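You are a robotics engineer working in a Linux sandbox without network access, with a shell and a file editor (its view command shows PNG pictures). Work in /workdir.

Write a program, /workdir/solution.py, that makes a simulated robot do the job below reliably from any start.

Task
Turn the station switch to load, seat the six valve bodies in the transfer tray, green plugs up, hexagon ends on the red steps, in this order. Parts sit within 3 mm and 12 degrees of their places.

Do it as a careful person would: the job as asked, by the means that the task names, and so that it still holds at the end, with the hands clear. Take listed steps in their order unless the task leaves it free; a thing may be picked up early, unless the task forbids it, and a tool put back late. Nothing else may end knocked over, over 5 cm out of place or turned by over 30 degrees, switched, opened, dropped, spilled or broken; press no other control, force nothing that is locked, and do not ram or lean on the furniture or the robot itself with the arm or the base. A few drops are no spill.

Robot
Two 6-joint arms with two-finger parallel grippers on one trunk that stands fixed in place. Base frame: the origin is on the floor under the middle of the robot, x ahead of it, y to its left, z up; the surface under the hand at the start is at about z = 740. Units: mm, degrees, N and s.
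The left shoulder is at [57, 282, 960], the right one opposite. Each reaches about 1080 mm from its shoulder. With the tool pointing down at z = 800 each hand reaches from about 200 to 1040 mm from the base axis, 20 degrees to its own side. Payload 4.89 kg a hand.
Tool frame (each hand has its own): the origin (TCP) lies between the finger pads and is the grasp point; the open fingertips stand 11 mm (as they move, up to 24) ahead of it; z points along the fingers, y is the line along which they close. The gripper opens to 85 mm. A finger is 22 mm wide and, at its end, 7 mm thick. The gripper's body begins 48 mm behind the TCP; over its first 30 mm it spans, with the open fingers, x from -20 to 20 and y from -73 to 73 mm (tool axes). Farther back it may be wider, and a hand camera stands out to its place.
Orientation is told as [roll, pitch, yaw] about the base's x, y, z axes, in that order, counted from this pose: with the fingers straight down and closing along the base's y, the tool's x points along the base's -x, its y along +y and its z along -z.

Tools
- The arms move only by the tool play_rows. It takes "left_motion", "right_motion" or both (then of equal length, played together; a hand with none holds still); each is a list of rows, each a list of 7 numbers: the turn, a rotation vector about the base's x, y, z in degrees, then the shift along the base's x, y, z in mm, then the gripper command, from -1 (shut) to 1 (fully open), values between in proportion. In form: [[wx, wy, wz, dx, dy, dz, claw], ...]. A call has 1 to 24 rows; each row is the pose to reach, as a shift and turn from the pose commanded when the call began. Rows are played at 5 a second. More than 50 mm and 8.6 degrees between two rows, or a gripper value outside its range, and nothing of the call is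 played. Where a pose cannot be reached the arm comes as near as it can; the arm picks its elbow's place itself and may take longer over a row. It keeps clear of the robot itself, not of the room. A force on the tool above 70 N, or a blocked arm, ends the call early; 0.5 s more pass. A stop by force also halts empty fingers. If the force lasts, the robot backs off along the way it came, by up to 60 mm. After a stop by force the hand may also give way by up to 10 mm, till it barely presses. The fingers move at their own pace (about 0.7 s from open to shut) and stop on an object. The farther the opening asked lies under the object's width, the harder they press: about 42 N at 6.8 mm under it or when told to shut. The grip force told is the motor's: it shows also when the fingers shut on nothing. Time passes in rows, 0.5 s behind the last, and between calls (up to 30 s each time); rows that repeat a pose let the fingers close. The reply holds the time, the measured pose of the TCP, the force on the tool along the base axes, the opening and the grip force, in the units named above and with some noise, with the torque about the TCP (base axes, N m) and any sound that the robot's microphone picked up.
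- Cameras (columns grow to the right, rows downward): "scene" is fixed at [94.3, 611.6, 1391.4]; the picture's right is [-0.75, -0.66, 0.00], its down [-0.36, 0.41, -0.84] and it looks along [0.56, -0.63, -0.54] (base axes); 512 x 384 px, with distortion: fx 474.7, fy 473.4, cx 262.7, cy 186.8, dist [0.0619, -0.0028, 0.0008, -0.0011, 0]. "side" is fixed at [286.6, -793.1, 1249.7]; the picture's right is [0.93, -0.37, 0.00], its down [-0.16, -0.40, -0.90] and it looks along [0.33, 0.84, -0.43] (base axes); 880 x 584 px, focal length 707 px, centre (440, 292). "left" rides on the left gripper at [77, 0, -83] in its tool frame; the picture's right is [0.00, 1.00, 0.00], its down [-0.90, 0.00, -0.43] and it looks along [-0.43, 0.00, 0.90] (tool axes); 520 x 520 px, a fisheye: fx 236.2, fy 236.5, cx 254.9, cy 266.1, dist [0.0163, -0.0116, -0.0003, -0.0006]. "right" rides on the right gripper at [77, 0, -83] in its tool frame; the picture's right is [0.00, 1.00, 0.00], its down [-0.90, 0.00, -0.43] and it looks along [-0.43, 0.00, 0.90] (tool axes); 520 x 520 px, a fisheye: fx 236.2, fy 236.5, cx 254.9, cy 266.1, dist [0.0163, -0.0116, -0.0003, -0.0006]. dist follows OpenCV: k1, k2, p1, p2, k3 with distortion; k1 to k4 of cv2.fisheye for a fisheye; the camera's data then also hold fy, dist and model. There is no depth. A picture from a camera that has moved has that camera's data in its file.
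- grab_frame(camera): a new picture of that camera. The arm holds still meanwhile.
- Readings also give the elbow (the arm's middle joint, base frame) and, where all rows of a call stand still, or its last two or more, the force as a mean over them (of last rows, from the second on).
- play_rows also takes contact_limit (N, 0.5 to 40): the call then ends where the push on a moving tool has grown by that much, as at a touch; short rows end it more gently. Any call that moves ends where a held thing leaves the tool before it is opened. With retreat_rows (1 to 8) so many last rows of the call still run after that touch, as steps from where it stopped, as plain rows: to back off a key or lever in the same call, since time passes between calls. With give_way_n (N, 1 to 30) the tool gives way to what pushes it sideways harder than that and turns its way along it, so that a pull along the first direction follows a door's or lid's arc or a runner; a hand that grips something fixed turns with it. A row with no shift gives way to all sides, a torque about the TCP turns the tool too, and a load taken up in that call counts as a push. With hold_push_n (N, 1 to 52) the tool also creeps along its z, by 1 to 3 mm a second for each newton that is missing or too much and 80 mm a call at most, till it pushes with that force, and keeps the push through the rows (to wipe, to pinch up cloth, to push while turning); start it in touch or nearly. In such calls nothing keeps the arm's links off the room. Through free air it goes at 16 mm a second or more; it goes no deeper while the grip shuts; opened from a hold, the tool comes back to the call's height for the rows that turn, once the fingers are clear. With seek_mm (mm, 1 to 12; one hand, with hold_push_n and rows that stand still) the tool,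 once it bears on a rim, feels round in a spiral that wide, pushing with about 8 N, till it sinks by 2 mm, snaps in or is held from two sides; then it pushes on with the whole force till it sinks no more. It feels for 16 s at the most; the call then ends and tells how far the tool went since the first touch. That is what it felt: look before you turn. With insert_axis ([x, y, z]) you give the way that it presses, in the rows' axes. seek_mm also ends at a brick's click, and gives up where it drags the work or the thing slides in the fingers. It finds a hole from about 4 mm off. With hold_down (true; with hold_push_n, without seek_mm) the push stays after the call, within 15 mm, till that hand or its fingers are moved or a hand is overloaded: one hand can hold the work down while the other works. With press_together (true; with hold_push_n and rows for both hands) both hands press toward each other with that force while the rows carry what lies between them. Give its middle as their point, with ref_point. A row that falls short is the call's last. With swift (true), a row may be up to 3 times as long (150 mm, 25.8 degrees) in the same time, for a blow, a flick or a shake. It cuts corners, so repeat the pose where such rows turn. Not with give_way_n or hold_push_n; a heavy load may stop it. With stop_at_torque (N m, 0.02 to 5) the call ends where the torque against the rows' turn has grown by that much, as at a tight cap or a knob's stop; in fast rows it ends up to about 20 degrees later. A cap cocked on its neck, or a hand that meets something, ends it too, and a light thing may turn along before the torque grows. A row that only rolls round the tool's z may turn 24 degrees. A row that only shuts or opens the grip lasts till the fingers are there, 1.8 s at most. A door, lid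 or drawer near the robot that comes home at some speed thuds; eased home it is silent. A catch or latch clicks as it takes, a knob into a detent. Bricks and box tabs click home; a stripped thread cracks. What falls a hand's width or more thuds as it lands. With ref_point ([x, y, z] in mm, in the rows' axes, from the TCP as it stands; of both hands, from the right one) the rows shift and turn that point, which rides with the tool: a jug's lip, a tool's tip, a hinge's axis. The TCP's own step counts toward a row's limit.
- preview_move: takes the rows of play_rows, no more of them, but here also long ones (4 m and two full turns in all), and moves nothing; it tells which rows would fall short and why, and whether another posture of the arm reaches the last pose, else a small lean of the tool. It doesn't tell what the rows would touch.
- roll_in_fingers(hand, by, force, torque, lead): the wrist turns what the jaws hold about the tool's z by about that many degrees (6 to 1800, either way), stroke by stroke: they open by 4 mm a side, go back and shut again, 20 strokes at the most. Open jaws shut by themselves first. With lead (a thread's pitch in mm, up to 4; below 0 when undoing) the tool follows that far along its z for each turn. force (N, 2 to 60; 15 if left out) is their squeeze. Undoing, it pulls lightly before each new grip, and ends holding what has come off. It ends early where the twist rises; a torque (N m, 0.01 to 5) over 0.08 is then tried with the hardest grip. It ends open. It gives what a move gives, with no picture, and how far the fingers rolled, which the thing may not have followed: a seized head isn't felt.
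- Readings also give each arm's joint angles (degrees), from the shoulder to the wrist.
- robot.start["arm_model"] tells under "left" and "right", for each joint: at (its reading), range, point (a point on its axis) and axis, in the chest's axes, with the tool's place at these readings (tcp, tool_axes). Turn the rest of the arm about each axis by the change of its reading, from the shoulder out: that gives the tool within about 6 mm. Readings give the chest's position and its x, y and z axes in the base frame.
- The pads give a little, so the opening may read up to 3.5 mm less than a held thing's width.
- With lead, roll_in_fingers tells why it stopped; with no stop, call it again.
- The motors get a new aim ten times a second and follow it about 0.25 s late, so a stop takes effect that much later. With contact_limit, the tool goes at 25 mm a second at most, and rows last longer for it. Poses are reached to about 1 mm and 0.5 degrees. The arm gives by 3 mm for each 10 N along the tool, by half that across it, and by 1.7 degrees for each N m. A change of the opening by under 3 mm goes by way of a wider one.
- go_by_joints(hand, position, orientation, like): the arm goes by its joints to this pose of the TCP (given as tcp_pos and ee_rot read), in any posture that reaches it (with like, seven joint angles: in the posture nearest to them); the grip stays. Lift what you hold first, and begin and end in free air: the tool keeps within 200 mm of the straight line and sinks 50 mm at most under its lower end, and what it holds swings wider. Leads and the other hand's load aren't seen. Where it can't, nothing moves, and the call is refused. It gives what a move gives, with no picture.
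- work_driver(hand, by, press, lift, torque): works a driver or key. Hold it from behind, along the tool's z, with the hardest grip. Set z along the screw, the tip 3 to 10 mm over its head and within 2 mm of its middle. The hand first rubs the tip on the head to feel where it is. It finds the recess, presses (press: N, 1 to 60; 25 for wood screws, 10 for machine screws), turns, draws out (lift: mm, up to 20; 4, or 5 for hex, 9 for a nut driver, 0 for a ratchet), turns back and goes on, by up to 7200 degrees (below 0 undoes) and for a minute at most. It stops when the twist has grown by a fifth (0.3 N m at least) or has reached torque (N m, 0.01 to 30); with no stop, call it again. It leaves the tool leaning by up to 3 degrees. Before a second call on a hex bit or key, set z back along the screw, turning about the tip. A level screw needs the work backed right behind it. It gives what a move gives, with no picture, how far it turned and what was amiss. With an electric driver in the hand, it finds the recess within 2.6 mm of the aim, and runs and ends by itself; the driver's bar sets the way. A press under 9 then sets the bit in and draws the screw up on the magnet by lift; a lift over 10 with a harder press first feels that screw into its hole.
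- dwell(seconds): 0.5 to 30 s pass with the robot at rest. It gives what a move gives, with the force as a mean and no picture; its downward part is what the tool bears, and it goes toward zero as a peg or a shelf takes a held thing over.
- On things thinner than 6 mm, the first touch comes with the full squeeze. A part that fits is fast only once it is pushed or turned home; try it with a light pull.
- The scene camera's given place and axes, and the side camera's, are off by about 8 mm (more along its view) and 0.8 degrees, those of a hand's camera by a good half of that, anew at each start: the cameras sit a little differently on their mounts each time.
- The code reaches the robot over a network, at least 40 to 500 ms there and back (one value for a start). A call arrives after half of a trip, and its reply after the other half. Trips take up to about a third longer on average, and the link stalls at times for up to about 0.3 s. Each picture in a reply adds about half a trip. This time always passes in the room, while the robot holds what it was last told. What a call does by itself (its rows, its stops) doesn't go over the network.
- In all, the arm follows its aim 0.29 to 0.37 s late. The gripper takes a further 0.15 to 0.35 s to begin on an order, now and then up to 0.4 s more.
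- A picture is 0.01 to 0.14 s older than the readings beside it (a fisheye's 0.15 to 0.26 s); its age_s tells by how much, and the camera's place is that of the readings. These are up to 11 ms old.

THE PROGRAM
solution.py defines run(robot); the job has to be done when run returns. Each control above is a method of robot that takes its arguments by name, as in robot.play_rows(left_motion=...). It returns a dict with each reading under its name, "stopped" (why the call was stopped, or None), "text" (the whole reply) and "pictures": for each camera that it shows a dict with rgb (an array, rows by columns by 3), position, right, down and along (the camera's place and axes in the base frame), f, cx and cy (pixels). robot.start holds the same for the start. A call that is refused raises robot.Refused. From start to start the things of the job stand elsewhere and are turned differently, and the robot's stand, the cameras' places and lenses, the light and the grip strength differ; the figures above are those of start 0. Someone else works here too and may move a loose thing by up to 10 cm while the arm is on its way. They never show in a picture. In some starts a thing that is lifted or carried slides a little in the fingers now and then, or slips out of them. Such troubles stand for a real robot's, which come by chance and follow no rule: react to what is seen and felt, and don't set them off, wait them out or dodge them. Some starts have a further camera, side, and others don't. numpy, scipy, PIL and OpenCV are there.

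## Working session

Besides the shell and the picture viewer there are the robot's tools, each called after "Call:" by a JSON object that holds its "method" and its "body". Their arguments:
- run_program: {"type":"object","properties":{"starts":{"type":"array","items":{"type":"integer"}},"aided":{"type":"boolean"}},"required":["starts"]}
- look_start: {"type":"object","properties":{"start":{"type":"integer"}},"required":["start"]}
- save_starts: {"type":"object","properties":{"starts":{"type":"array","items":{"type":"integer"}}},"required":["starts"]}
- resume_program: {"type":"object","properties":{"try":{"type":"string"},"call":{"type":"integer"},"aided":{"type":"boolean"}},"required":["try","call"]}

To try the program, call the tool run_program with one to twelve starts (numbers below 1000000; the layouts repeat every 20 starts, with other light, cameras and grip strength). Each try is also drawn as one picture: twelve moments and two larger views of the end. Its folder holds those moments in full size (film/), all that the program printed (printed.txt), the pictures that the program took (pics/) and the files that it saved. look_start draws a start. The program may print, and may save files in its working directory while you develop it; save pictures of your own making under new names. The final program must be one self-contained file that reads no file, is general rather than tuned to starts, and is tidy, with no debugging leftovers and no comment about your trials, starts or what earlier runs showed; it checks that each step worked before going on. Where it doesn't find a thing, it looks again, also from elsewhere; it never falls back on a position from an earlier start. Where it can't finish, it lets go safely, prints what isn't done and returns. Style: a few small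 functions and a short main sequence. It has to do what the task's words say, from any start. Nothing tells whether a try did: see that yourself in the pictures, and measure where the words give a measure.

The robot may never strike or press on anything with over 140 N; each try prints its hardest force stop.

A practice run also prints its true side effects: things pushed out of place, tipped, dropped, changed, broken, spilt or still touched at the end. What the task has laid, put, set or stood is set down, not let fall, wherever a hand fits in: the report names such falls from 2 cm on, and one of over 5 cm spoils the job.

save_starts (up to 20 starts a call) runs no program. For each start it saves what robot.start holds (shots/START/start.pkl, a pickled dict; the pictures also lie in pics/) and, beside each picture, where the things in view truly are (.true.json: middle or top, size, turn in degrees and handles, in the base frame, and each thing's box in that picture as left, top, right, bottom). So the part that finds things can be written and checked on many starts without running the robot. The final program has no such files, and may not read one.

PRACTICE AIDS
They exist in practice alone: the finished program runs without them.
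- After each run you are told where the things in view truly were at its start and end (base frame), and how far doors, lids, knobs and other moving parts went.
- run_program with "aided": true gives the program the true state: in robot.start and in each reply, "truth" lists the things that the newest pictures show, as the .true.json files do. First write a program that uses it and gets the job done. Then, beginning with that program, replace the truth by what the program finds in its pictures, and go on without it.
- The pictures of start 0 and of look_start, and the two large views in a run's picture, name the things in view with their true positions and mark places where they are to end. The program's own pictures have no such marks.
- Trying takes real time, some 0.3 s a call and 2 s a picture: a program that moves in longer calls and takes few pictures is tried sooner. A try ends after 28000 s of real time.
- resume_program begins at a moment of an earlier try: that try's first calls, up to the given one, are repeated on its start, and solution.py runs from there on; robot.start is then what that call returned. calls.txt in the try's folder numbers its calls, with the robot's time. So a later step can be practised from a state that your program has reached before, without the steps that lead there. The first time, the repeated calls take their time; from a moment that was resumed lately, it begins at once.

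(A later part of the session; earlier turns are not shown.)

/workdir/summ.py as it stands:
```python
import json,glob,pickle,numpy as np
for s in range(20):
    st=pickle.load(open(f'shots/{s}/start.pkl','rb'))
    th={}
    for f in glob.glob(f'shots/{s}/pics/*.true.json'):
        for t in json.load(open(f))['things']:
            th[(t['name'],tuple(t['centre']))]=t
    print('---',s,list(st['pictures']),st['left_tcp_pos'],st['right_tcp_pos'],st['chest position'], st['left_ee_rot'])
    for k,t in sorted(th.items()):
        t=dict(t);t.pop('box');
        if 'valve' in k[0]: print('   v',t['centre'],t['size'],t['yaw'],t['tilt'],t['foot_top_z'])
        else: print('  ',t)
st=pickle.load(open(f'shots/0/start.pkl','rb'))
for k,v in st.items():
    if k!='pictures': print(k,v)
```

```bash
cd /workdir; sed -i "s/t.pop('box')/t.pop('box',None)/" summ.py; python3 summ.py | tail -52; cat shots/18/pics/*scene.true.json
python3 - <<'E'
from PIL import Image
for cam,nm in (('scene','a'),('side','b')):
  for part in range(2):
    ims=[Image.open(f'shots/{s}/pics/000_{cam}.png').convert('RGB').resize((512,384 if cam=='scene' else 340)) for s in range(part*10,part*10+10)]
    w,h=ims[0].size
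    M=Image.new('RGB',(w*4,h*3))
    for i,im in enumerate(ims): M.paste(im,(i%4*w,i//4*h))
    M.save(f'm_{cam}{part}.png')
E
```

```text
   v [965.0, -220.0, 769.0] [54.0, 43.0, 59.0] 36.0 0 [740.0, 799.0]
   {'name': 'station switch', 'centre': [688.0, 385.0, 806.0], 'handles': [[683.0, 385.0, 813.0]], 'moves': 'turns', 'axis': [0.53, 0.0, -0.85], 'pivot': [694.0, 385.0, 796.0], 'now': -40.0, 'shut_open': [-40.0, 40.0]}
   {'name': 'transfer tray', 'centre': [630.0, 146.0, 751.0], 'size': [244.0, 160.0, 22.0], 'yaw': 76.0, 'tilt': 0, 'foot_top_z': [740.0, 762.0]}
--- 19 ['scene', 'right', 'left', 'side'] [671.7, 264.5, 1049.7] [508.6, -235.3, 1106.9] [-0.2, 0.1, 960.1] [0.0, 0.0, 0.0]
   v [654.0, -225.0, 769.0] [54.0, 43.0, 59.0] -153.0 0 [740.0, 799.0]
   v [740.0, -282.0, 769.0] [54.0, 43.0, 59.0] -152.0 0 [740.0, 799.0]
   v [771.0, -168.0, 769.0] [54.0, 43.0, 59.0] 175.0 0 [740.0, 799.0]
   v [840.0, -303.0, 769.0] [54.0, 43.0, 59.0] -152.0 0 [740.0, 799.0]
   v [873.0, -139.0, 769.0] [54.0, 43.0, 59.0] 7.0 0 [740.0, 799.0]
   v [925.0, -214.0, 769.0] [54.0, 43.0, 59.0] -167.0 0 [740.0, 799.0]
   {'name': 'station switch', 'centre': [788.0, 285.0, 806.0], 'handles': [[783.0, 285.0, 813.0]], 'moves': 'turns', 'axis': [0.53, 0.0, -0.85], 'pivot': [794.0, 285.0, 796.0], 'now': -40.0, 'shut_open': [-40.0, 40.0]}
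   {'name': 'transfer tray', 'centre': [788.0, 23.0, 751.0], 'size': [244.0, 160.0, 22.0], 'yaw': -161.0, 'tilt': 0, 'foot_top_z': [740.0, 762.0]}
stopped None
text time: 0.0
left_tcp_pos: [572.9, 275.2, 1119.7]
left_ee_rot: [0.0, 0.0, 0.0]
left_ft_force: [0.4, 0.6, -0.1]
left_torque: [-0.02, -0.01, -0.01]
left_width: 85.0
left_grip_force: 0.1
left_joint angles: [1.2, 3.3, 0.0, 90.1, 93.3, 90.0, 1.2]
left_elbow: [85.0, 416.2, 1386.7]
right_tcp_pos: [530.6, -181.1, 1154.5]
right_ee_rot: [0.0, 0.0, 0.0]
right_ft_force: [0.2, -0.5, 0.6]
right_torque: [-0.01, 0.02, -0.01]
right_width: 85.0
right_grip_force: 0.1
right_joint angles: [12.2, 2.5, 0.0, 85.7, 88.3, 90.0, 12.2]
right_elbow: [75.9, -413.0, 1385.9]
chest position: [0.2, 0.0, 960.0]
chest axes: [[1.0, 0.0, 0.0], [0.0, 1.0, 0.0], [0.0, 0.0, 1.0]]
time 0.0
left_tcp_pos [572.9, 275.2, 1119.7]
left_ee_rot [0.0, 0.0, 0.0]
left_ft_force [0.4, 0.6, -0.1]
left_torque [-0.02, -0.01, -0.01]
left_width 85.0
left_grip_force 0.1
left_joint angles [1.2, 3.3, 0.0, 90.1, 93.3, 90.0, 1.2]
left_elbow [85.0, 416.2, 1386.7]
right_tcp_pos [530.6, -181.1, 1154.5]
right_ee_rot [0.0, 0.0, 0.0]
right_ft_force [0.2, -0.5, 0.6]
right_torque [-0.01, 0.02, -0.01]
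right_width 85.0
right_grip_force 0.1
right_joint angles [12.2, 2.5, 0.0, 85.7, 88.3, 90.0, 12.2]
right_elbow [75.9, -413.0, 1385.9]
chest position [0.2, 0.0, 960.0]
chest axes [[1.0, 0.0, 0.0], [0.0, 1.0, 0.0], [0.0, 0.0, 1.0]]
arm_model {'left': {'at': [1.19, 3.25, 0.0, 90.06, 93.33, 89.98, 1.21], 'range': [[-170.0, 170.0], [-95.0, 112.0], [0.0, 0.0], [2.0, 164.0], [-66.0, 273.0], [-170.0, 170.0], [-175.0, 175.0]], 'point': [[60.0, 420.0, 0.0], [57.1, 282.0, 0.0], [57.1, 282.0, 0.0], [84.0, 412.5, 424.3], [475.2, 404.3, 401.6], [472.6, 277.4, 401.6], [572.6, 275.2, 301.7]], 'axis': [[0.0, 0.0, -1.0], [0.0208, 0.9998, 0.0], [0.0, 0.0, 0.0], [0.0208, 0.9998, 0.0], [-0.0208, -0.9998, 0.0], [0.9998, -0.0208, 0.0003], [-0.0003, 0.0003, 1.0]], 'slides': [False, False, False, False, False, False, False], 'tcp': [572.6, 275.2, 159.6], 'tool_axes': [[-1.0, -0.0002, -0.0003], [-0.0002, 1.0, -0.0003], [0.0003, -0.0003, -1.0]]}, 'right': {'at': [12.22, 2.51, 0.0, 85.75, 88.25, 89.98, 12.22], 'range': [[-170.0, 170.0], [-95.0, 112.0], [0.0, 0.0], [2.0, 164.0], [-66.0, 273.0], [-170.0, 170.0], [-175.0, 175.0]], 'point': [[60.0, -420.0, 0.0], [30.8, -285.1, 0.0], [30.8, -285.1, 0.0], [76.7, -409.2, 424.6], [459.7, -326.2, 436.5], [432.8, -202.1, 436.5], [530.5, -180.9, 336.4]], 'axis': [[0.0, 0.0, 1.0], [-0.2117, 0.9773, 0.0], [0.0, 0.0, 0.0], [-0.2117, 0.9773, 0.0], [0.2117, -0.9773, 0.0], [-0.9773, -0.2117, 0.0002], [-0.0003, 0.0004, -1.0]], 'slides': [False, False, False, False, False, False, False], 'tcp': [530.5, -180.9, 194.4], 'tool_axes': [[-1.0, -0.0001, 0.0003], [-0.0001, 1.0, 0.0004], [-0.0003, 0.0004, -1.0]]}}
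{"time_s": 0.0, "things": [{"name": "station switch", "centre": [688.0, 385.0, 806.0], "handles": [[683.0, 385.0, 813.0]], "moves": "turns", "axis": [0.53, 0.0, -0.85], "pivot": [694.0, 385.0, 796.0], "now": -40.0, "shut_open": [-40.0, 40.0], "box": [205, 141, 217, 156]}, {"name": "transfer tray", "centre": [630.0, 146.0, 751.0], "size": [244.0, 160.0, 22.0], "yaw": 76.0, "tilt": 0, "foot_top_z": [740.0, 762.0], "box": [196, 187, 288, 276]}, {"name": "plugged valve body", "centre": [590.0, -175.0, 769.0], "size": [54.0, 43.0, 59.0], "yaw": 91.0, "tilt": 0, "foot_top_z": [740.0, 799.0], "box": [292, 312, 323, 346]}, {"name": "plugged valve body", "centre": [732.0, -117.0, 769.0], "size": [54.0, 43.0, 59.0], "yaw": 162.0, "tilt": 0, "foot_top_z": [740.0, 799.0], "box": [327, 264, 356, 289]}, {"name": "plugged valve body", "centre": [965.0, -220.0, 769.0], "size": [54.0, 43.0, 59.0], "yaw": 36.0, "tilt": 0, "foot_top_z": [740.0, 799.0], "box": [439, 245, 460, 274]}, {"name": "plugged valve body", "centre": [830.0, -49.0, 769.0], "size": [54.0, 43.0, 59.0], "yaw": 6.0, "tilt": 0, "foot_top_z": [740.0, 799.0], "box": [340, 224, 369, 251]}, {"name": "plugged valve body", "centre": [773.0, -221.0, 769.0], "size": [54.0, 43.0, 59.0], "yaw": -33.0, "tilt": 0, "foot_top_z": [740.0, 799.0], "box": [374, 288, 403, 312]}, {"name": "plugged valve body", "centre": [555.0, -74.0, 769.0], "size": [54.0, 43.0, 59.0], "yaw": 5.0, "tilt": 0, "foot_top_z": [740.0, 799.0], "box": [251, 288, 282, 317]}]}
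```

View /workdir/m_scene0.png

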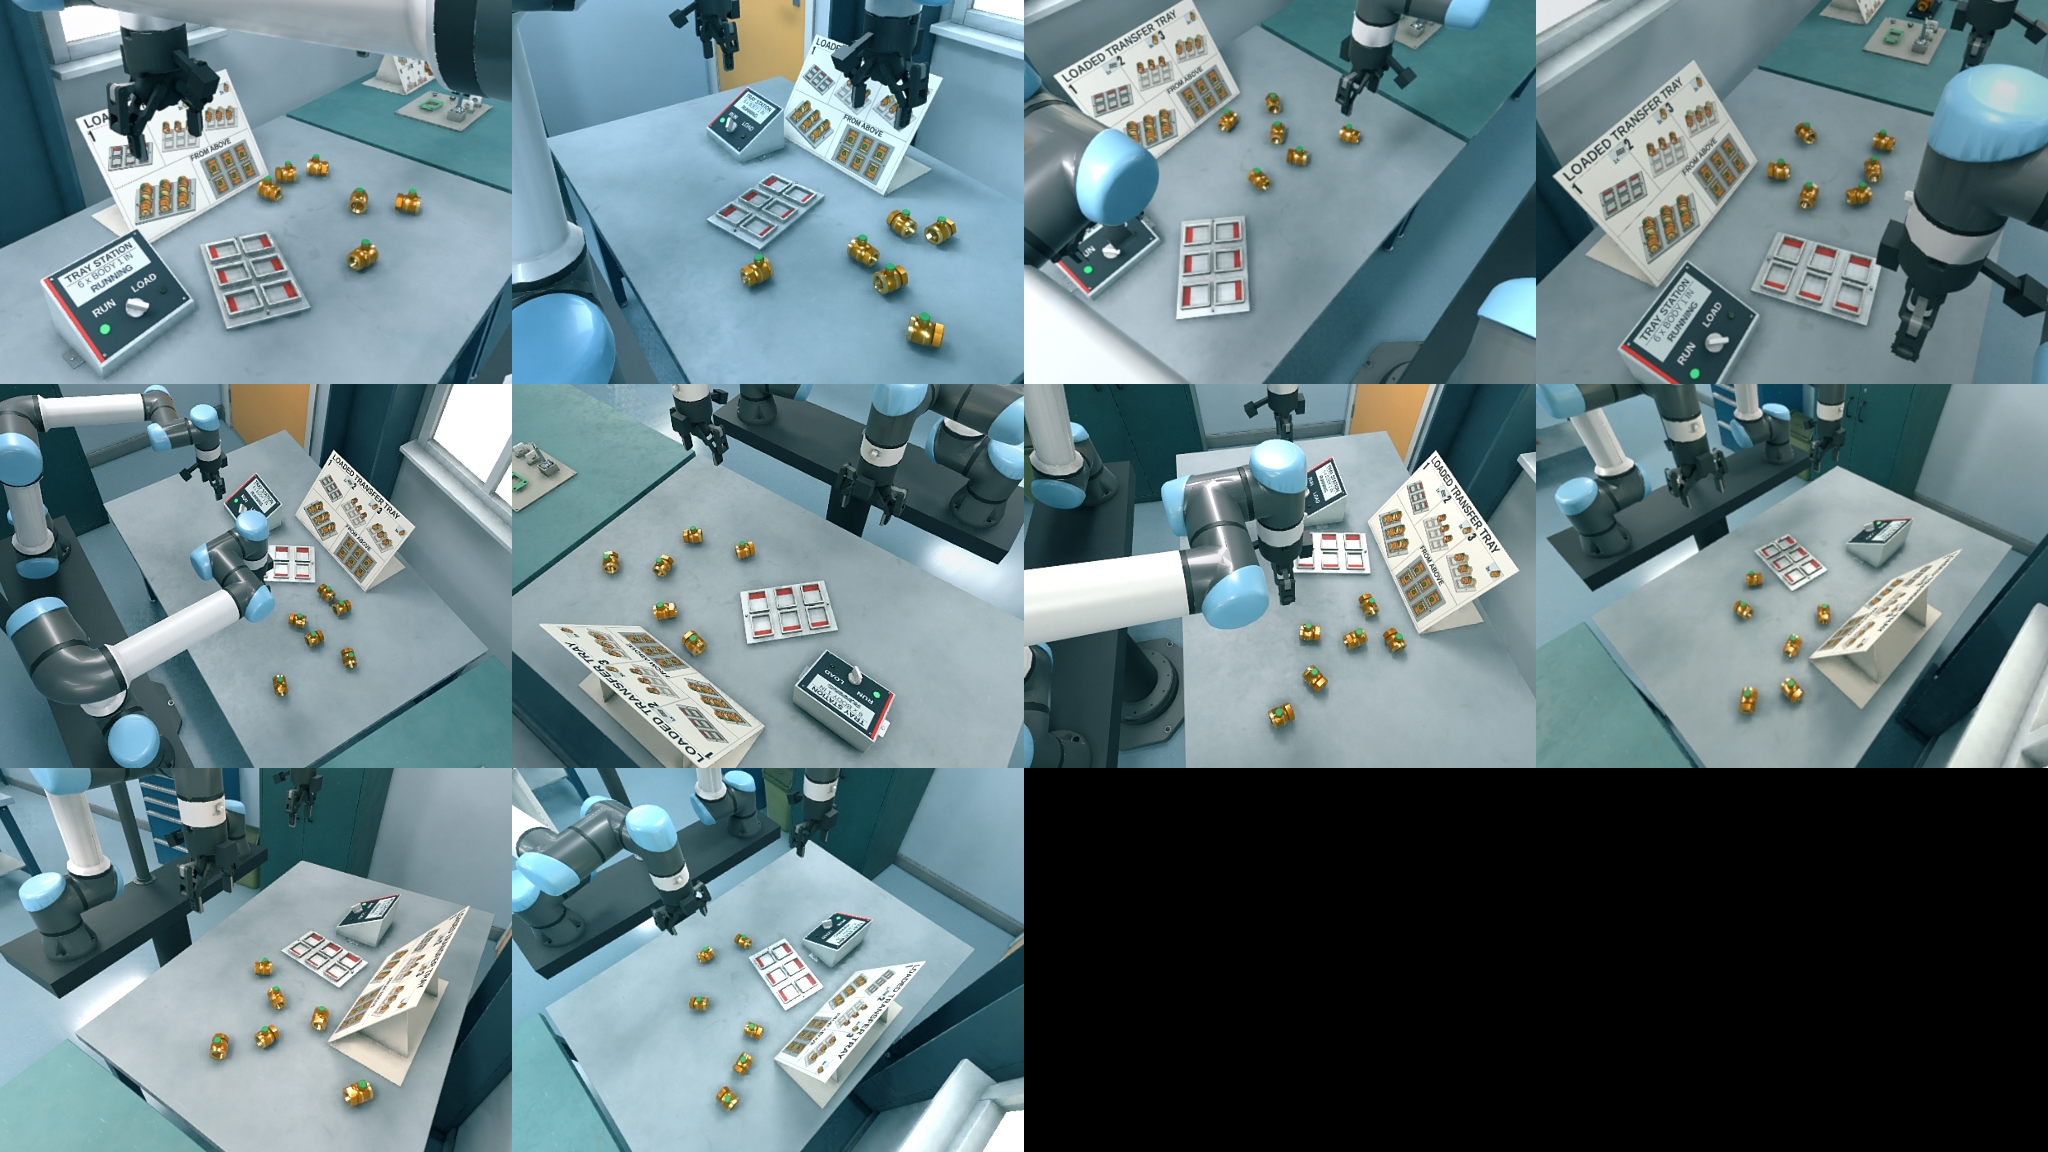

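View /workdir/m_side1.png

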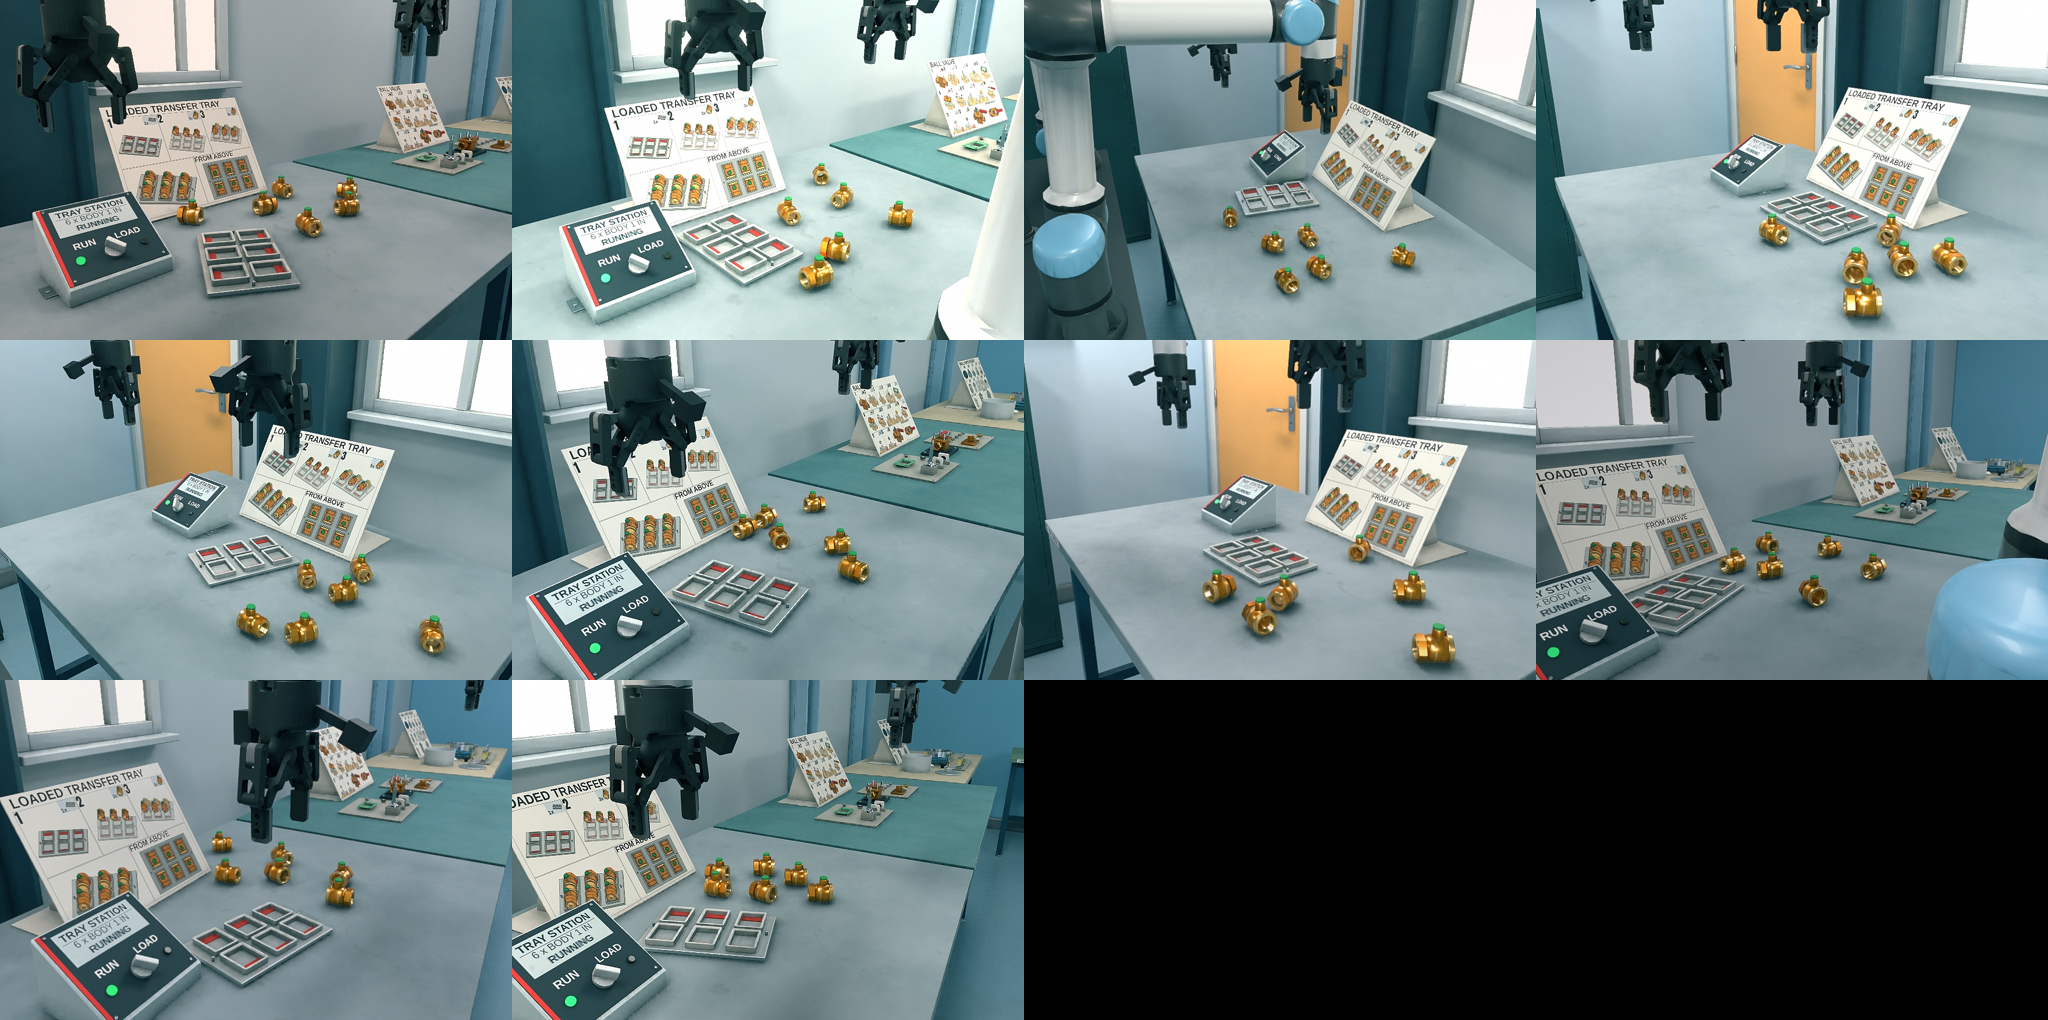

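```bash
cd /workdir; python3 - <<'E'
from PIL import Image
im=Image.open('shots/19/pics/000_side.png'); print(im.size)
im=Image.open('shots/11/pics/000_side.png'); print(im.size)
w,h=im.size
im.crop((int(w*.15),int(h*.25),int(w*.85),int(h*.95))).resize((int(w*.7*2.6),int(h*.7*2.6)),Image.LANCZOS).save('z1.png')
im=Image.open('shots/0/pics/000_side.png')
im.crop((300,120,820,584)).resize((1560,1392),Image.LANCZOS).save('z2.png')
E
for s in 0 1 2 3 4 5 6 7 8 9 10 11 12 13 14 15 16 17 18 19; do python3 -c "
import json,cv2
j=json.load(open('shots/$s/pics/000_right.json')); print($s, cv2.imread('shots/$s/pics/000_right.png').shape, j['f'],j['cx'],j['cy'],j.get('dist'),j.get('model'),j['along'],j['position'])"; done
```

```text
(880, 584)
(880, 584)
0 (520, 520, 3) 236.2 254.9 266.1 [0.0163, -0.0116, -0.0003, -0.0006] fisheye [0.43, 0.0008, -0.9028] [454.4, -181.2, 1237.6]
1 (520, 520, 3) 236.2 254.9 266.1 [0.0163, -0.0116, -0.0003, -0.0006] fisheye [0.43, 0.0, -0.9028] [512.5, -341.4, 1176.9]
2 (520, 520, 3) 236.2 254.9 266.1 [0.0163, -0.0116, -0.0003, -0.0006] fisheye [0.4306, -0.0003, -0.9025] [463.5, -149.6, 1130.7]
3 (520, 520, 3) 236.2 254.9 266.1 [0.0163, -0.0116, -0.0003, -0.0006] fisheye [0.4308, 0.0006, -0.9025] [461.0, -265.1, 1183.7]
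4 (520, 520, 3) 236.2 254.9 266.1 [0.0163, -0.0116, -0.0003, -0.0006] fisheye [0.4311, 0.0016, -0.9023] [426.9, -246.4, 1179.0]
5 (520, 520, 3) 236.2 254.9 266.1 [0.0163, -0.0116, -0.0003, -0.0006] fisheye [0.431, 0.0002, -0.9024] [508.1, -167.1, 1164.9]
6 (520, 520, 3) 236.2 254.9 266.1 [0.0163, -0.0116, -0.0003, -0.0006] fisheye [0.4307, -0.0006, -0.9025] [494.5, -223.1, 1163.5]
7 (520, 520, 3) 236.2 254.9 266.1 [0.0163, -0.0116, -0.0003, -0.0006] fisheye [0.4318, 0.0008, -0.902] [426.1, -248.8, 1219.9]
8 (520, 520, 3) 236.2 254.9 266.1 [0.0163, -0.0116, -0.0003, -0.0006] fisheye [0.4292, -0.001, -0.9033] [548.9, -342.0, 1226.4]
9 (520, 520, 3) 236.2 254.9 266.1 [0.0163, -0.0116, -0.0003, -0.0006] fisheye [0.4308, -0.0017, -0.9025] [463.7, -149.0, 1158.0]
10 (520, 520, 3) 236.2 254.9 266.1 [0.0163, -0.0116, -0.0003, -0.0006] fisheye [0.4289, 0.0003, -0.9034] [430.8, -239.5, 1221.1]
11 (520, 520, 3) 236.2 254.9 266.1 [0.0163, -0.0116, -0.0003, -0.0006] fisheye [0.4301, 0.0016, -0.9029] [458.6, -168.1, 1220.5]
12 (520, 520, 3) 236.2 254.9 266.1 [0.0163, -0.0116, -0.0003, -0.0006] fisheye [0.4309, 0.0002, -0.9024] [523.0, -324.8, 1209.1]
13 (520, 520, 3) 236.2 254.9 266.1 [0.0163, -0.0116, -0.0003, -0.0006] fisheye [0.4308, 0.0006, -0.9024] [496.5, -177.4, 1224.2]
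14 (520, 520, 3) 236.2 254.9 266.1 [0.0163, -0.0116, -0.0003, -0.0006] fisheye [0.4295, -0.0003, -0.9031] [451.8, -188.7, 1217.7]
15 (520, 520, 3) 236.2 254.9 266.1 [0.0163, -0.0116, -0.0003, -0.0006] fisheye [0.4298, 0.0004, -0.9029] [456.5, -170.9, 1207.5]
16 (520, 520, 3) 236.2 254.9 266.1 [0.0163, -0.0116, -0.0003, -0.0006] fisheye [0.4317, -0.0, -0.902] [555.3, -335.4, 1199.9]
17 (520, 520, 3) 236.2 254.9 266.1 [0.0163, -0.0116, -0.0003, -0.0006] fisheye [0.4301, 0.001, -0.9028] [458.9, -162.2, 1187.7]
18 (520, 520, 3) 236.2 254.9 266.1 [0.0163, -0.0116, -0.0003, -0.0006] fisheye [0.4298, -0.0005, -0.903] [331.0, -558.2, 1221.0]
19 (520, 520, 3) 236.2 254.9 266.1 [0.0163, -0.0116, -0.0003, -0.0006] fisheye [0.4292, -0.0004, -0.9032] [433.0, -234.8, 1190.3]
```

View /workdir/z1.png

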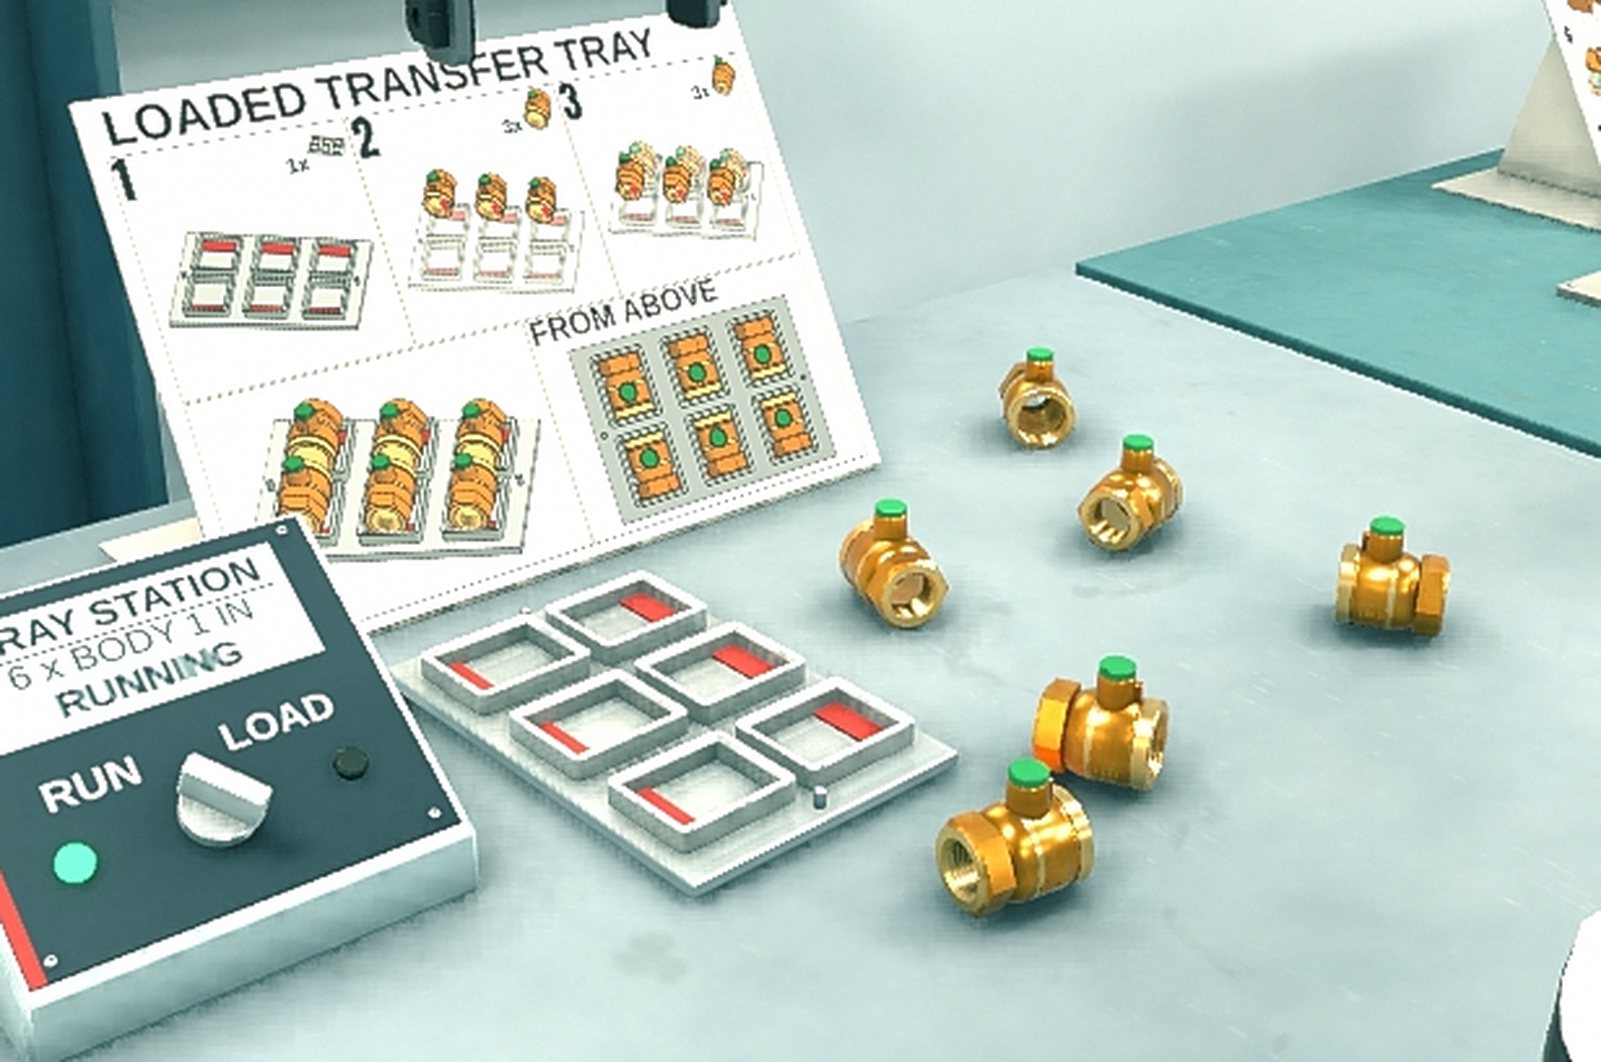

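View /workdir/z2.png

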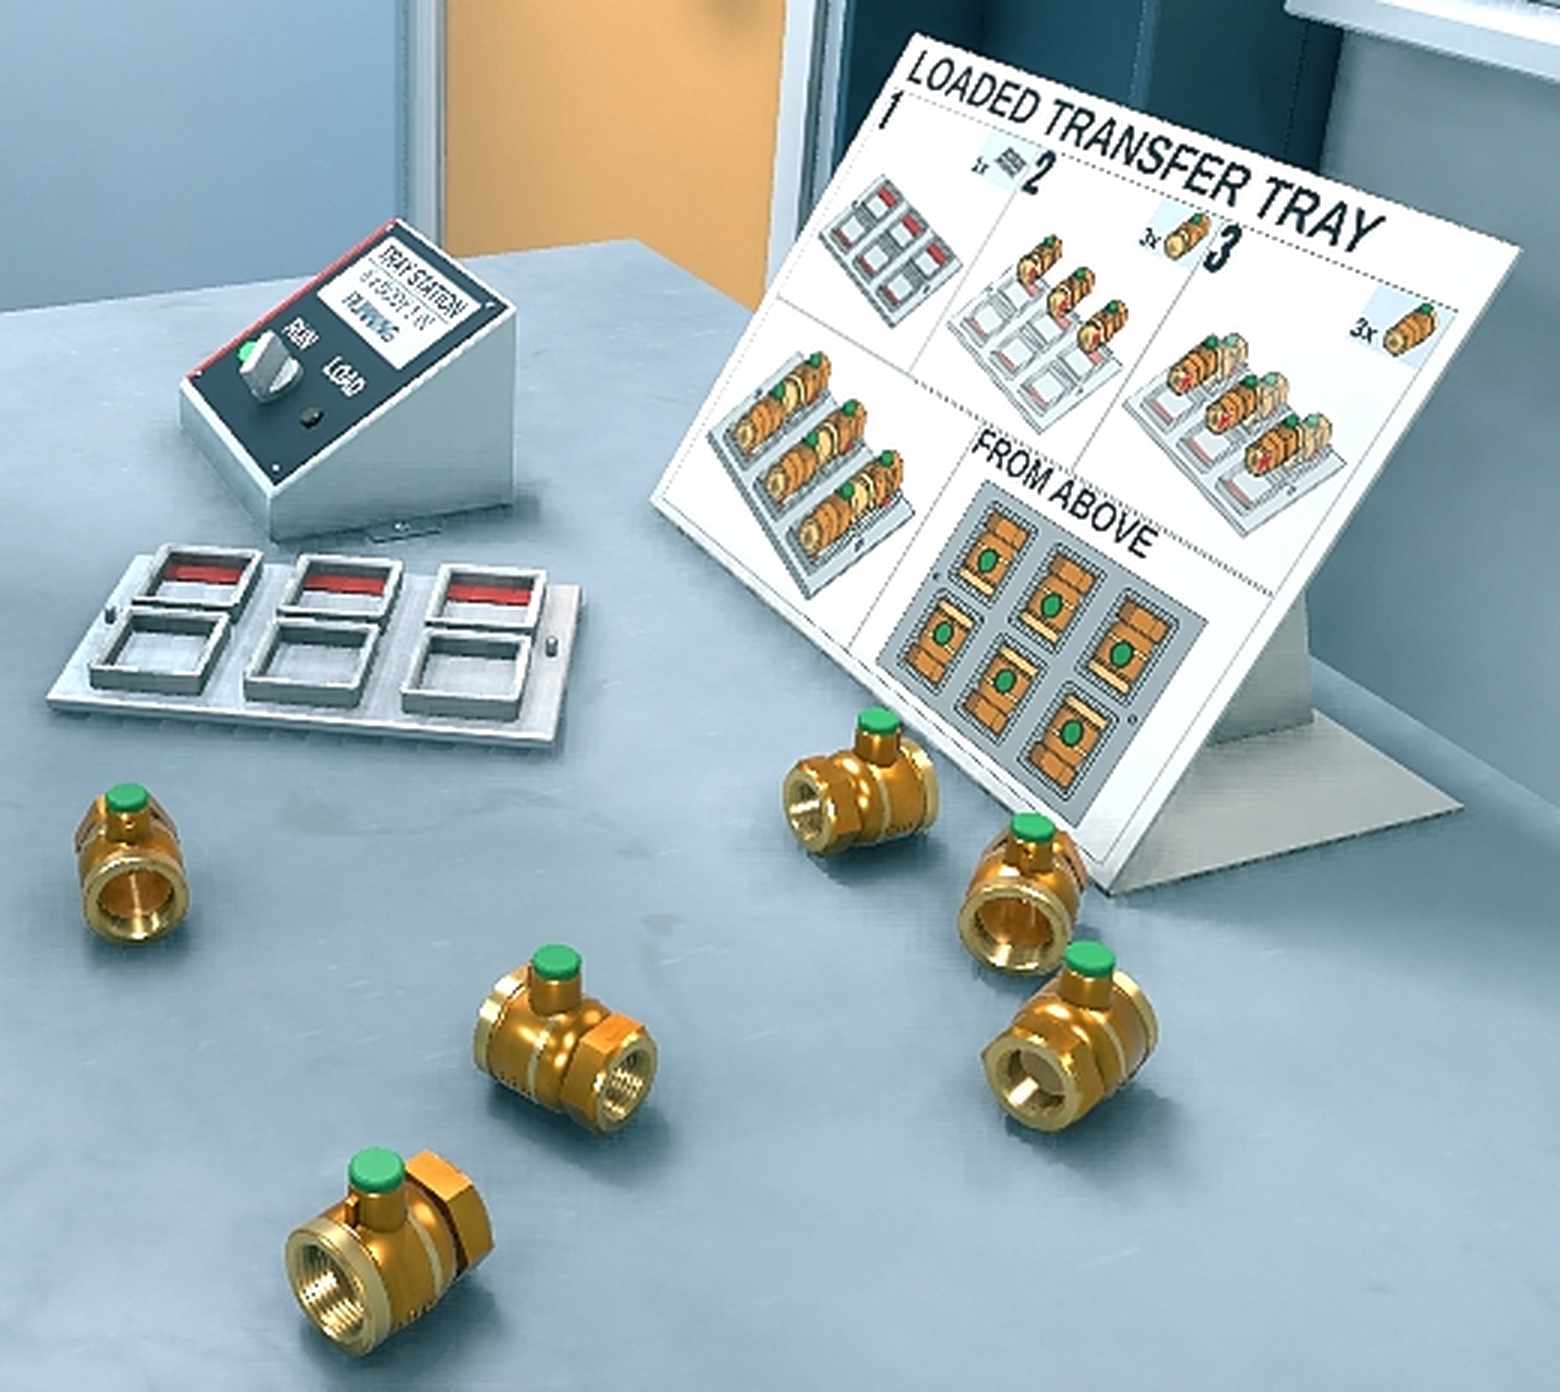

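```bash
cd /workdir; mkdir -p dev; cat > dev/base.py <<'E'
import pickle, time
import numpy as np
from scipy.spatial.transform import Rotation as Rot
DOWN=np.diag([-1.,1,-1])
def toolR(rpy): return Rot.from_euler('xyz',rpy,degrees=True).as_matrix()@DOWN
class Arm:
    def __init__(s,robot,h):
        s.r=robot; s.h=h; s.last=robot.start
        s.p=np.array(robot.start[h+'_tcp_pos'],float); s.R=toolR(robot.start[h+'_ee_rot']); s.g=1.0
    def go(s,p,rpy=None,g=None,step=45,**kw):
        R=s.R if rpy is None else (toolR(rpy) if np.ndim(rpy)==1 else rpy)
        p=np.array(p,float)
        if g is not None: s.g=g
        while True:
            w=Rot.from_matrix(R@s.R.T).as_rotvec(degrees=True); d=p-s.p
            n=int(max(1,np.ceil(np.linalg.norm(w)/8),np.ceil(np.linalg.norm(d)/step)))
            m=min(n,24)
            rows=[[*(w*i/n),*(d*i/n),s.g] for i in range(1,m+1)]
            s.last=s.r.play_rows(**{s.h+'_motion':[[float(x) for x in r] for r in rows]},**kw)
            s.p=s.p+d*m/n; s.R=Rot.from_rotvec(w*m/n,degrees=True).as_matrix()@s.R
            if m==n or s.last['stopped']: break
        L=s.last
        print('go',s.h,p.round(1),'->',L[s.h+'_tcp_pos'],L[s.h+'_ee_rot'],'w',L[s.h+'_width'],L[s.h+'_grip_force'],'F',L[s.h+'_ft_force'],'t',L['time'],L['stopped'],list(L.get('pictures',{})))
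        return L
N=[0]
def snap(robot,cam,tag=''):
    r=robot.grab_frame(camera=cam)
    pickle.dump(r,open(f'snap{N[0]:03d}.pkl','wb')); print('snap',N[0],cam,tag); N[0]+=1
    return r
E
cat > dev/e1.py <<'E'
def run(robot):
    R=Arm(robot,'right'); L=Arm(robot,'left')
    print(robot.start['truth'])
    r=L.go([560,335,980]); print(r['text']); print(r.keys())
    r=snap(robot,'left'); print(r['text']); print({k:v for k,v in r['pictures']['left'].items() if k!='rgb'})
    ax=np.array([0.53,0,-0.848]); kn=np.array([638,335,806.])
    L.go(kn-ax*120,[0,-32,0]); snap(robot,'left')
    L.go(kn-ax*60,[0,-32,0]); snap(robot,'left'); snap(robot,'side'); snap(robot,'scene')
    L.go([500,450,1100],[0,0,0])
    for p,y in (([593,106,1000],0),([593,106,900],-30),([593,106,850],-30),([593,106,850],60),([593,106,880],150)):
        R.go(p,[0,0,y]); robot.dwell(seconds=0.5); snap(robot,'right')
    R.go([562,-243,950],[0,0,30])
    for p,y in (([562,-243,950],30),([562,-243,860],27),([562,-243,830],27),([562,-243,830],-63),([562,-243,830],117)):
        R.go(p,[0,0,y]); robot.dwell(seconds=0.5); snap(robot,'right')
    snap(robot,'side'); snap(robot,'scene')
    R.go([562,-243,1000],[0,0,0])
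    print(robot.preview_move(right_motion=[[0,0,0,440,0,-230,1]]))
E
cat dev/base.py dev/e1.py > solution.py
```

```text
(no output)
```

Call:
{"method": "run_program", "body": {"starts": [0], "aided": true}}

```text
start 0: the program ran to its end; ended at 53 s after 44 calls; force stops 0; side effects: none; picture: runs/002_start0/film.png
truly, at the start (base frame, mm): station switch middle [638.0, 335.0, 806.0], turned to -40.0 degrees (shut -40.0, open 40.0); transfer tray middle [593.0, 106.0, 751.0], turned -30.0 degrees; plugged valve body middle [773.0, -222.0, 769.0], turned -136.0 degrees; plugged valve body middle [751.0, -134.0, 769.0], turned 3.0 degrees; plugged valve body middle [469.0, -311.0, 769.0], turned -158.0 degrees; plugged valve body middle [731.0, -307.0, 769.0], turned 25.0 degrees; plugged valve body middle [562.0, -243.0, 769.0], turned 117.0 degrees; plugged valve body middle [446.0, -72.0, 769.0], turned -99.0 degrees
truly, at the end (base frame, mm): station switch middle [638.0, 335.0, 806.0], turned to -40.0 degrees (shut -40.0, open 40.0); transfer tray middle [593.0, 106.0, 751.0], turned -30.0 degrees; plugged valve body middle [773.0, -222.0, 769.0], turned -136.0 degrees; plugged valve body middle [751.0, -134.0, 769.0], turned 3.0 degrees; plugged valve body middle [469.0, -311.0, 769.0], turned -158.0 degrees; plugged valve body middle [731.0, -307.0, 769.0], turned 25.0 degrees; plugged valve body middle [562.0, -243.0, 769.0], turned 117.0 degrees; plugged valve body middle [446.0, -72.0, 769.0], turned -99.0 degrees
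truly, parts that move: station switch turns from -40 (shut) to 40 (open) degrees: -40 at the start, -40 to -40 on the way, -40 at the end
ght 
go right [ 562. -243.  860.] -> [563.4, -240.2, 859.5] [0.0, 0.2, 27.0] w 85.0 0.1 F [-0.3, 0.0, 0.4] t 33.8 None []
snap 11 right 
go right [ 562. -243.  830.] -> [562.1, -241.3, 830.2] [-0.1, 0.1, 27.0] w 85.0 0.1 F [0.0, 0.6, -0.5] t 36.2 None []
snap 12 right 
go right [ 562. -243.  830.] -> [561.5, -242.1, 829.8] [-0.2, 0.1, -63.1] w 85.0 0.0 F [-0.5, 0.2, -0.3] t 40.7 None []
snap 13 right 
go right [ 562. -243.  830.] -> [561.7, -242.6, 829.9] [0.0, 0.1, 117.0] w 85.0 0.0 F [0.4, 1.0, 0.4] t 47.5 None []
snap 14 right 
snap 15 side 
snap 16 scene 
go right [ 562. -243. 1000.] -> [561.4, -242.8, 999.7] [-0.1, -0.1, 0.1] w 85.0 0.1 F [-0.1, 0.9, -0.1] t 53.0 None []
{'stopped': None, 'text': 'right hand would fall short: row 1 (row 1: joint 3 at its end (1 is at the shoulder); short by 39.0 mm and 0.0 degrees; no clear posture reaches the last pose from here; it does with the tool turned by [21.0, -21.0, 0.0] degrees about the base axes)', 'right hand would fall short': 'row 1 (row 1: joint 3 at its end (1 is at the shoulder); short by 39.0 mm and 0.0 degrees; no clear posture reaches the last pose from here; it does with the tool turned by [21.0, -21.0, 0.0] degrees about the base axes)', 'truth': [{'name': 'station switch', 'centre': [638.0, 335.0, 806.0], 'handles': [[633.0, 335.0, 813.0]], 'moves': 'turns', 'axis': [0.53, 0.0, -0.85], 'pivot': [644.0, 335.0, 796.0], 'now': -40.0, 'shut_open': [-40.0, 40.0]}, {'name': 'transfer tray', 'centre': [593.0, 106.0, 751.0], 'size': [244.0, 160.0, 22.0], 'yaw': -30.0, 'tilt': 0, 'foot_top_z': [740.0, 762.0]}, {'name': 'plugged valve body', 'centre': [773.0, -222.0, 769.0], 'size':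 [54.0, 43.0, 59.0], 'yaw': -136.0, 'tilt': 0, 'foot_top_z': [740.0, 799.0]}, {'name': 'plugged valve body', 'centre': [751.0, -134.0, 769.0], 'size': [54.0, 43.0, 59.0], 'yaw': 3.0, 'tilt': 0, 'foot_top_z': [740.0, 799.0]}, {'name': 'plugged valve body', 'centre': [469.0, -311.0, 769.0], 'size': [54.0, 43.0, 59.0], 'yaw': -158.0, 'tilt': 0, 'foot_top_z': [740.0, 799.0]}, {'name': 'plugged valve body', 'centre': [731.0, -307.0, 769.0], 'size': [54.0, 43.0, 59.0], 'yaw': 25.0, 'tilt': 0, 'foot_top_z': [740.0, 799.0]}, {'name': 'plugged valve body', 'centre': [562.0, -243.0, 769.0], 'size': [54.0, 43.0, 59.0], 'yaw': 117.0, 'tilt': 0, 'foot_top_z': [740.0, 799.0]}, {'name': 'plugged valve body', 'centre': [446.0, -72.0, 769.0], 'size': [54.0, 43.0, 59.0], 'yaw': -99.0, 'tilt': 0, 'foot_top_z': [740.0, 799.0]}], 'pictures': {}}
```

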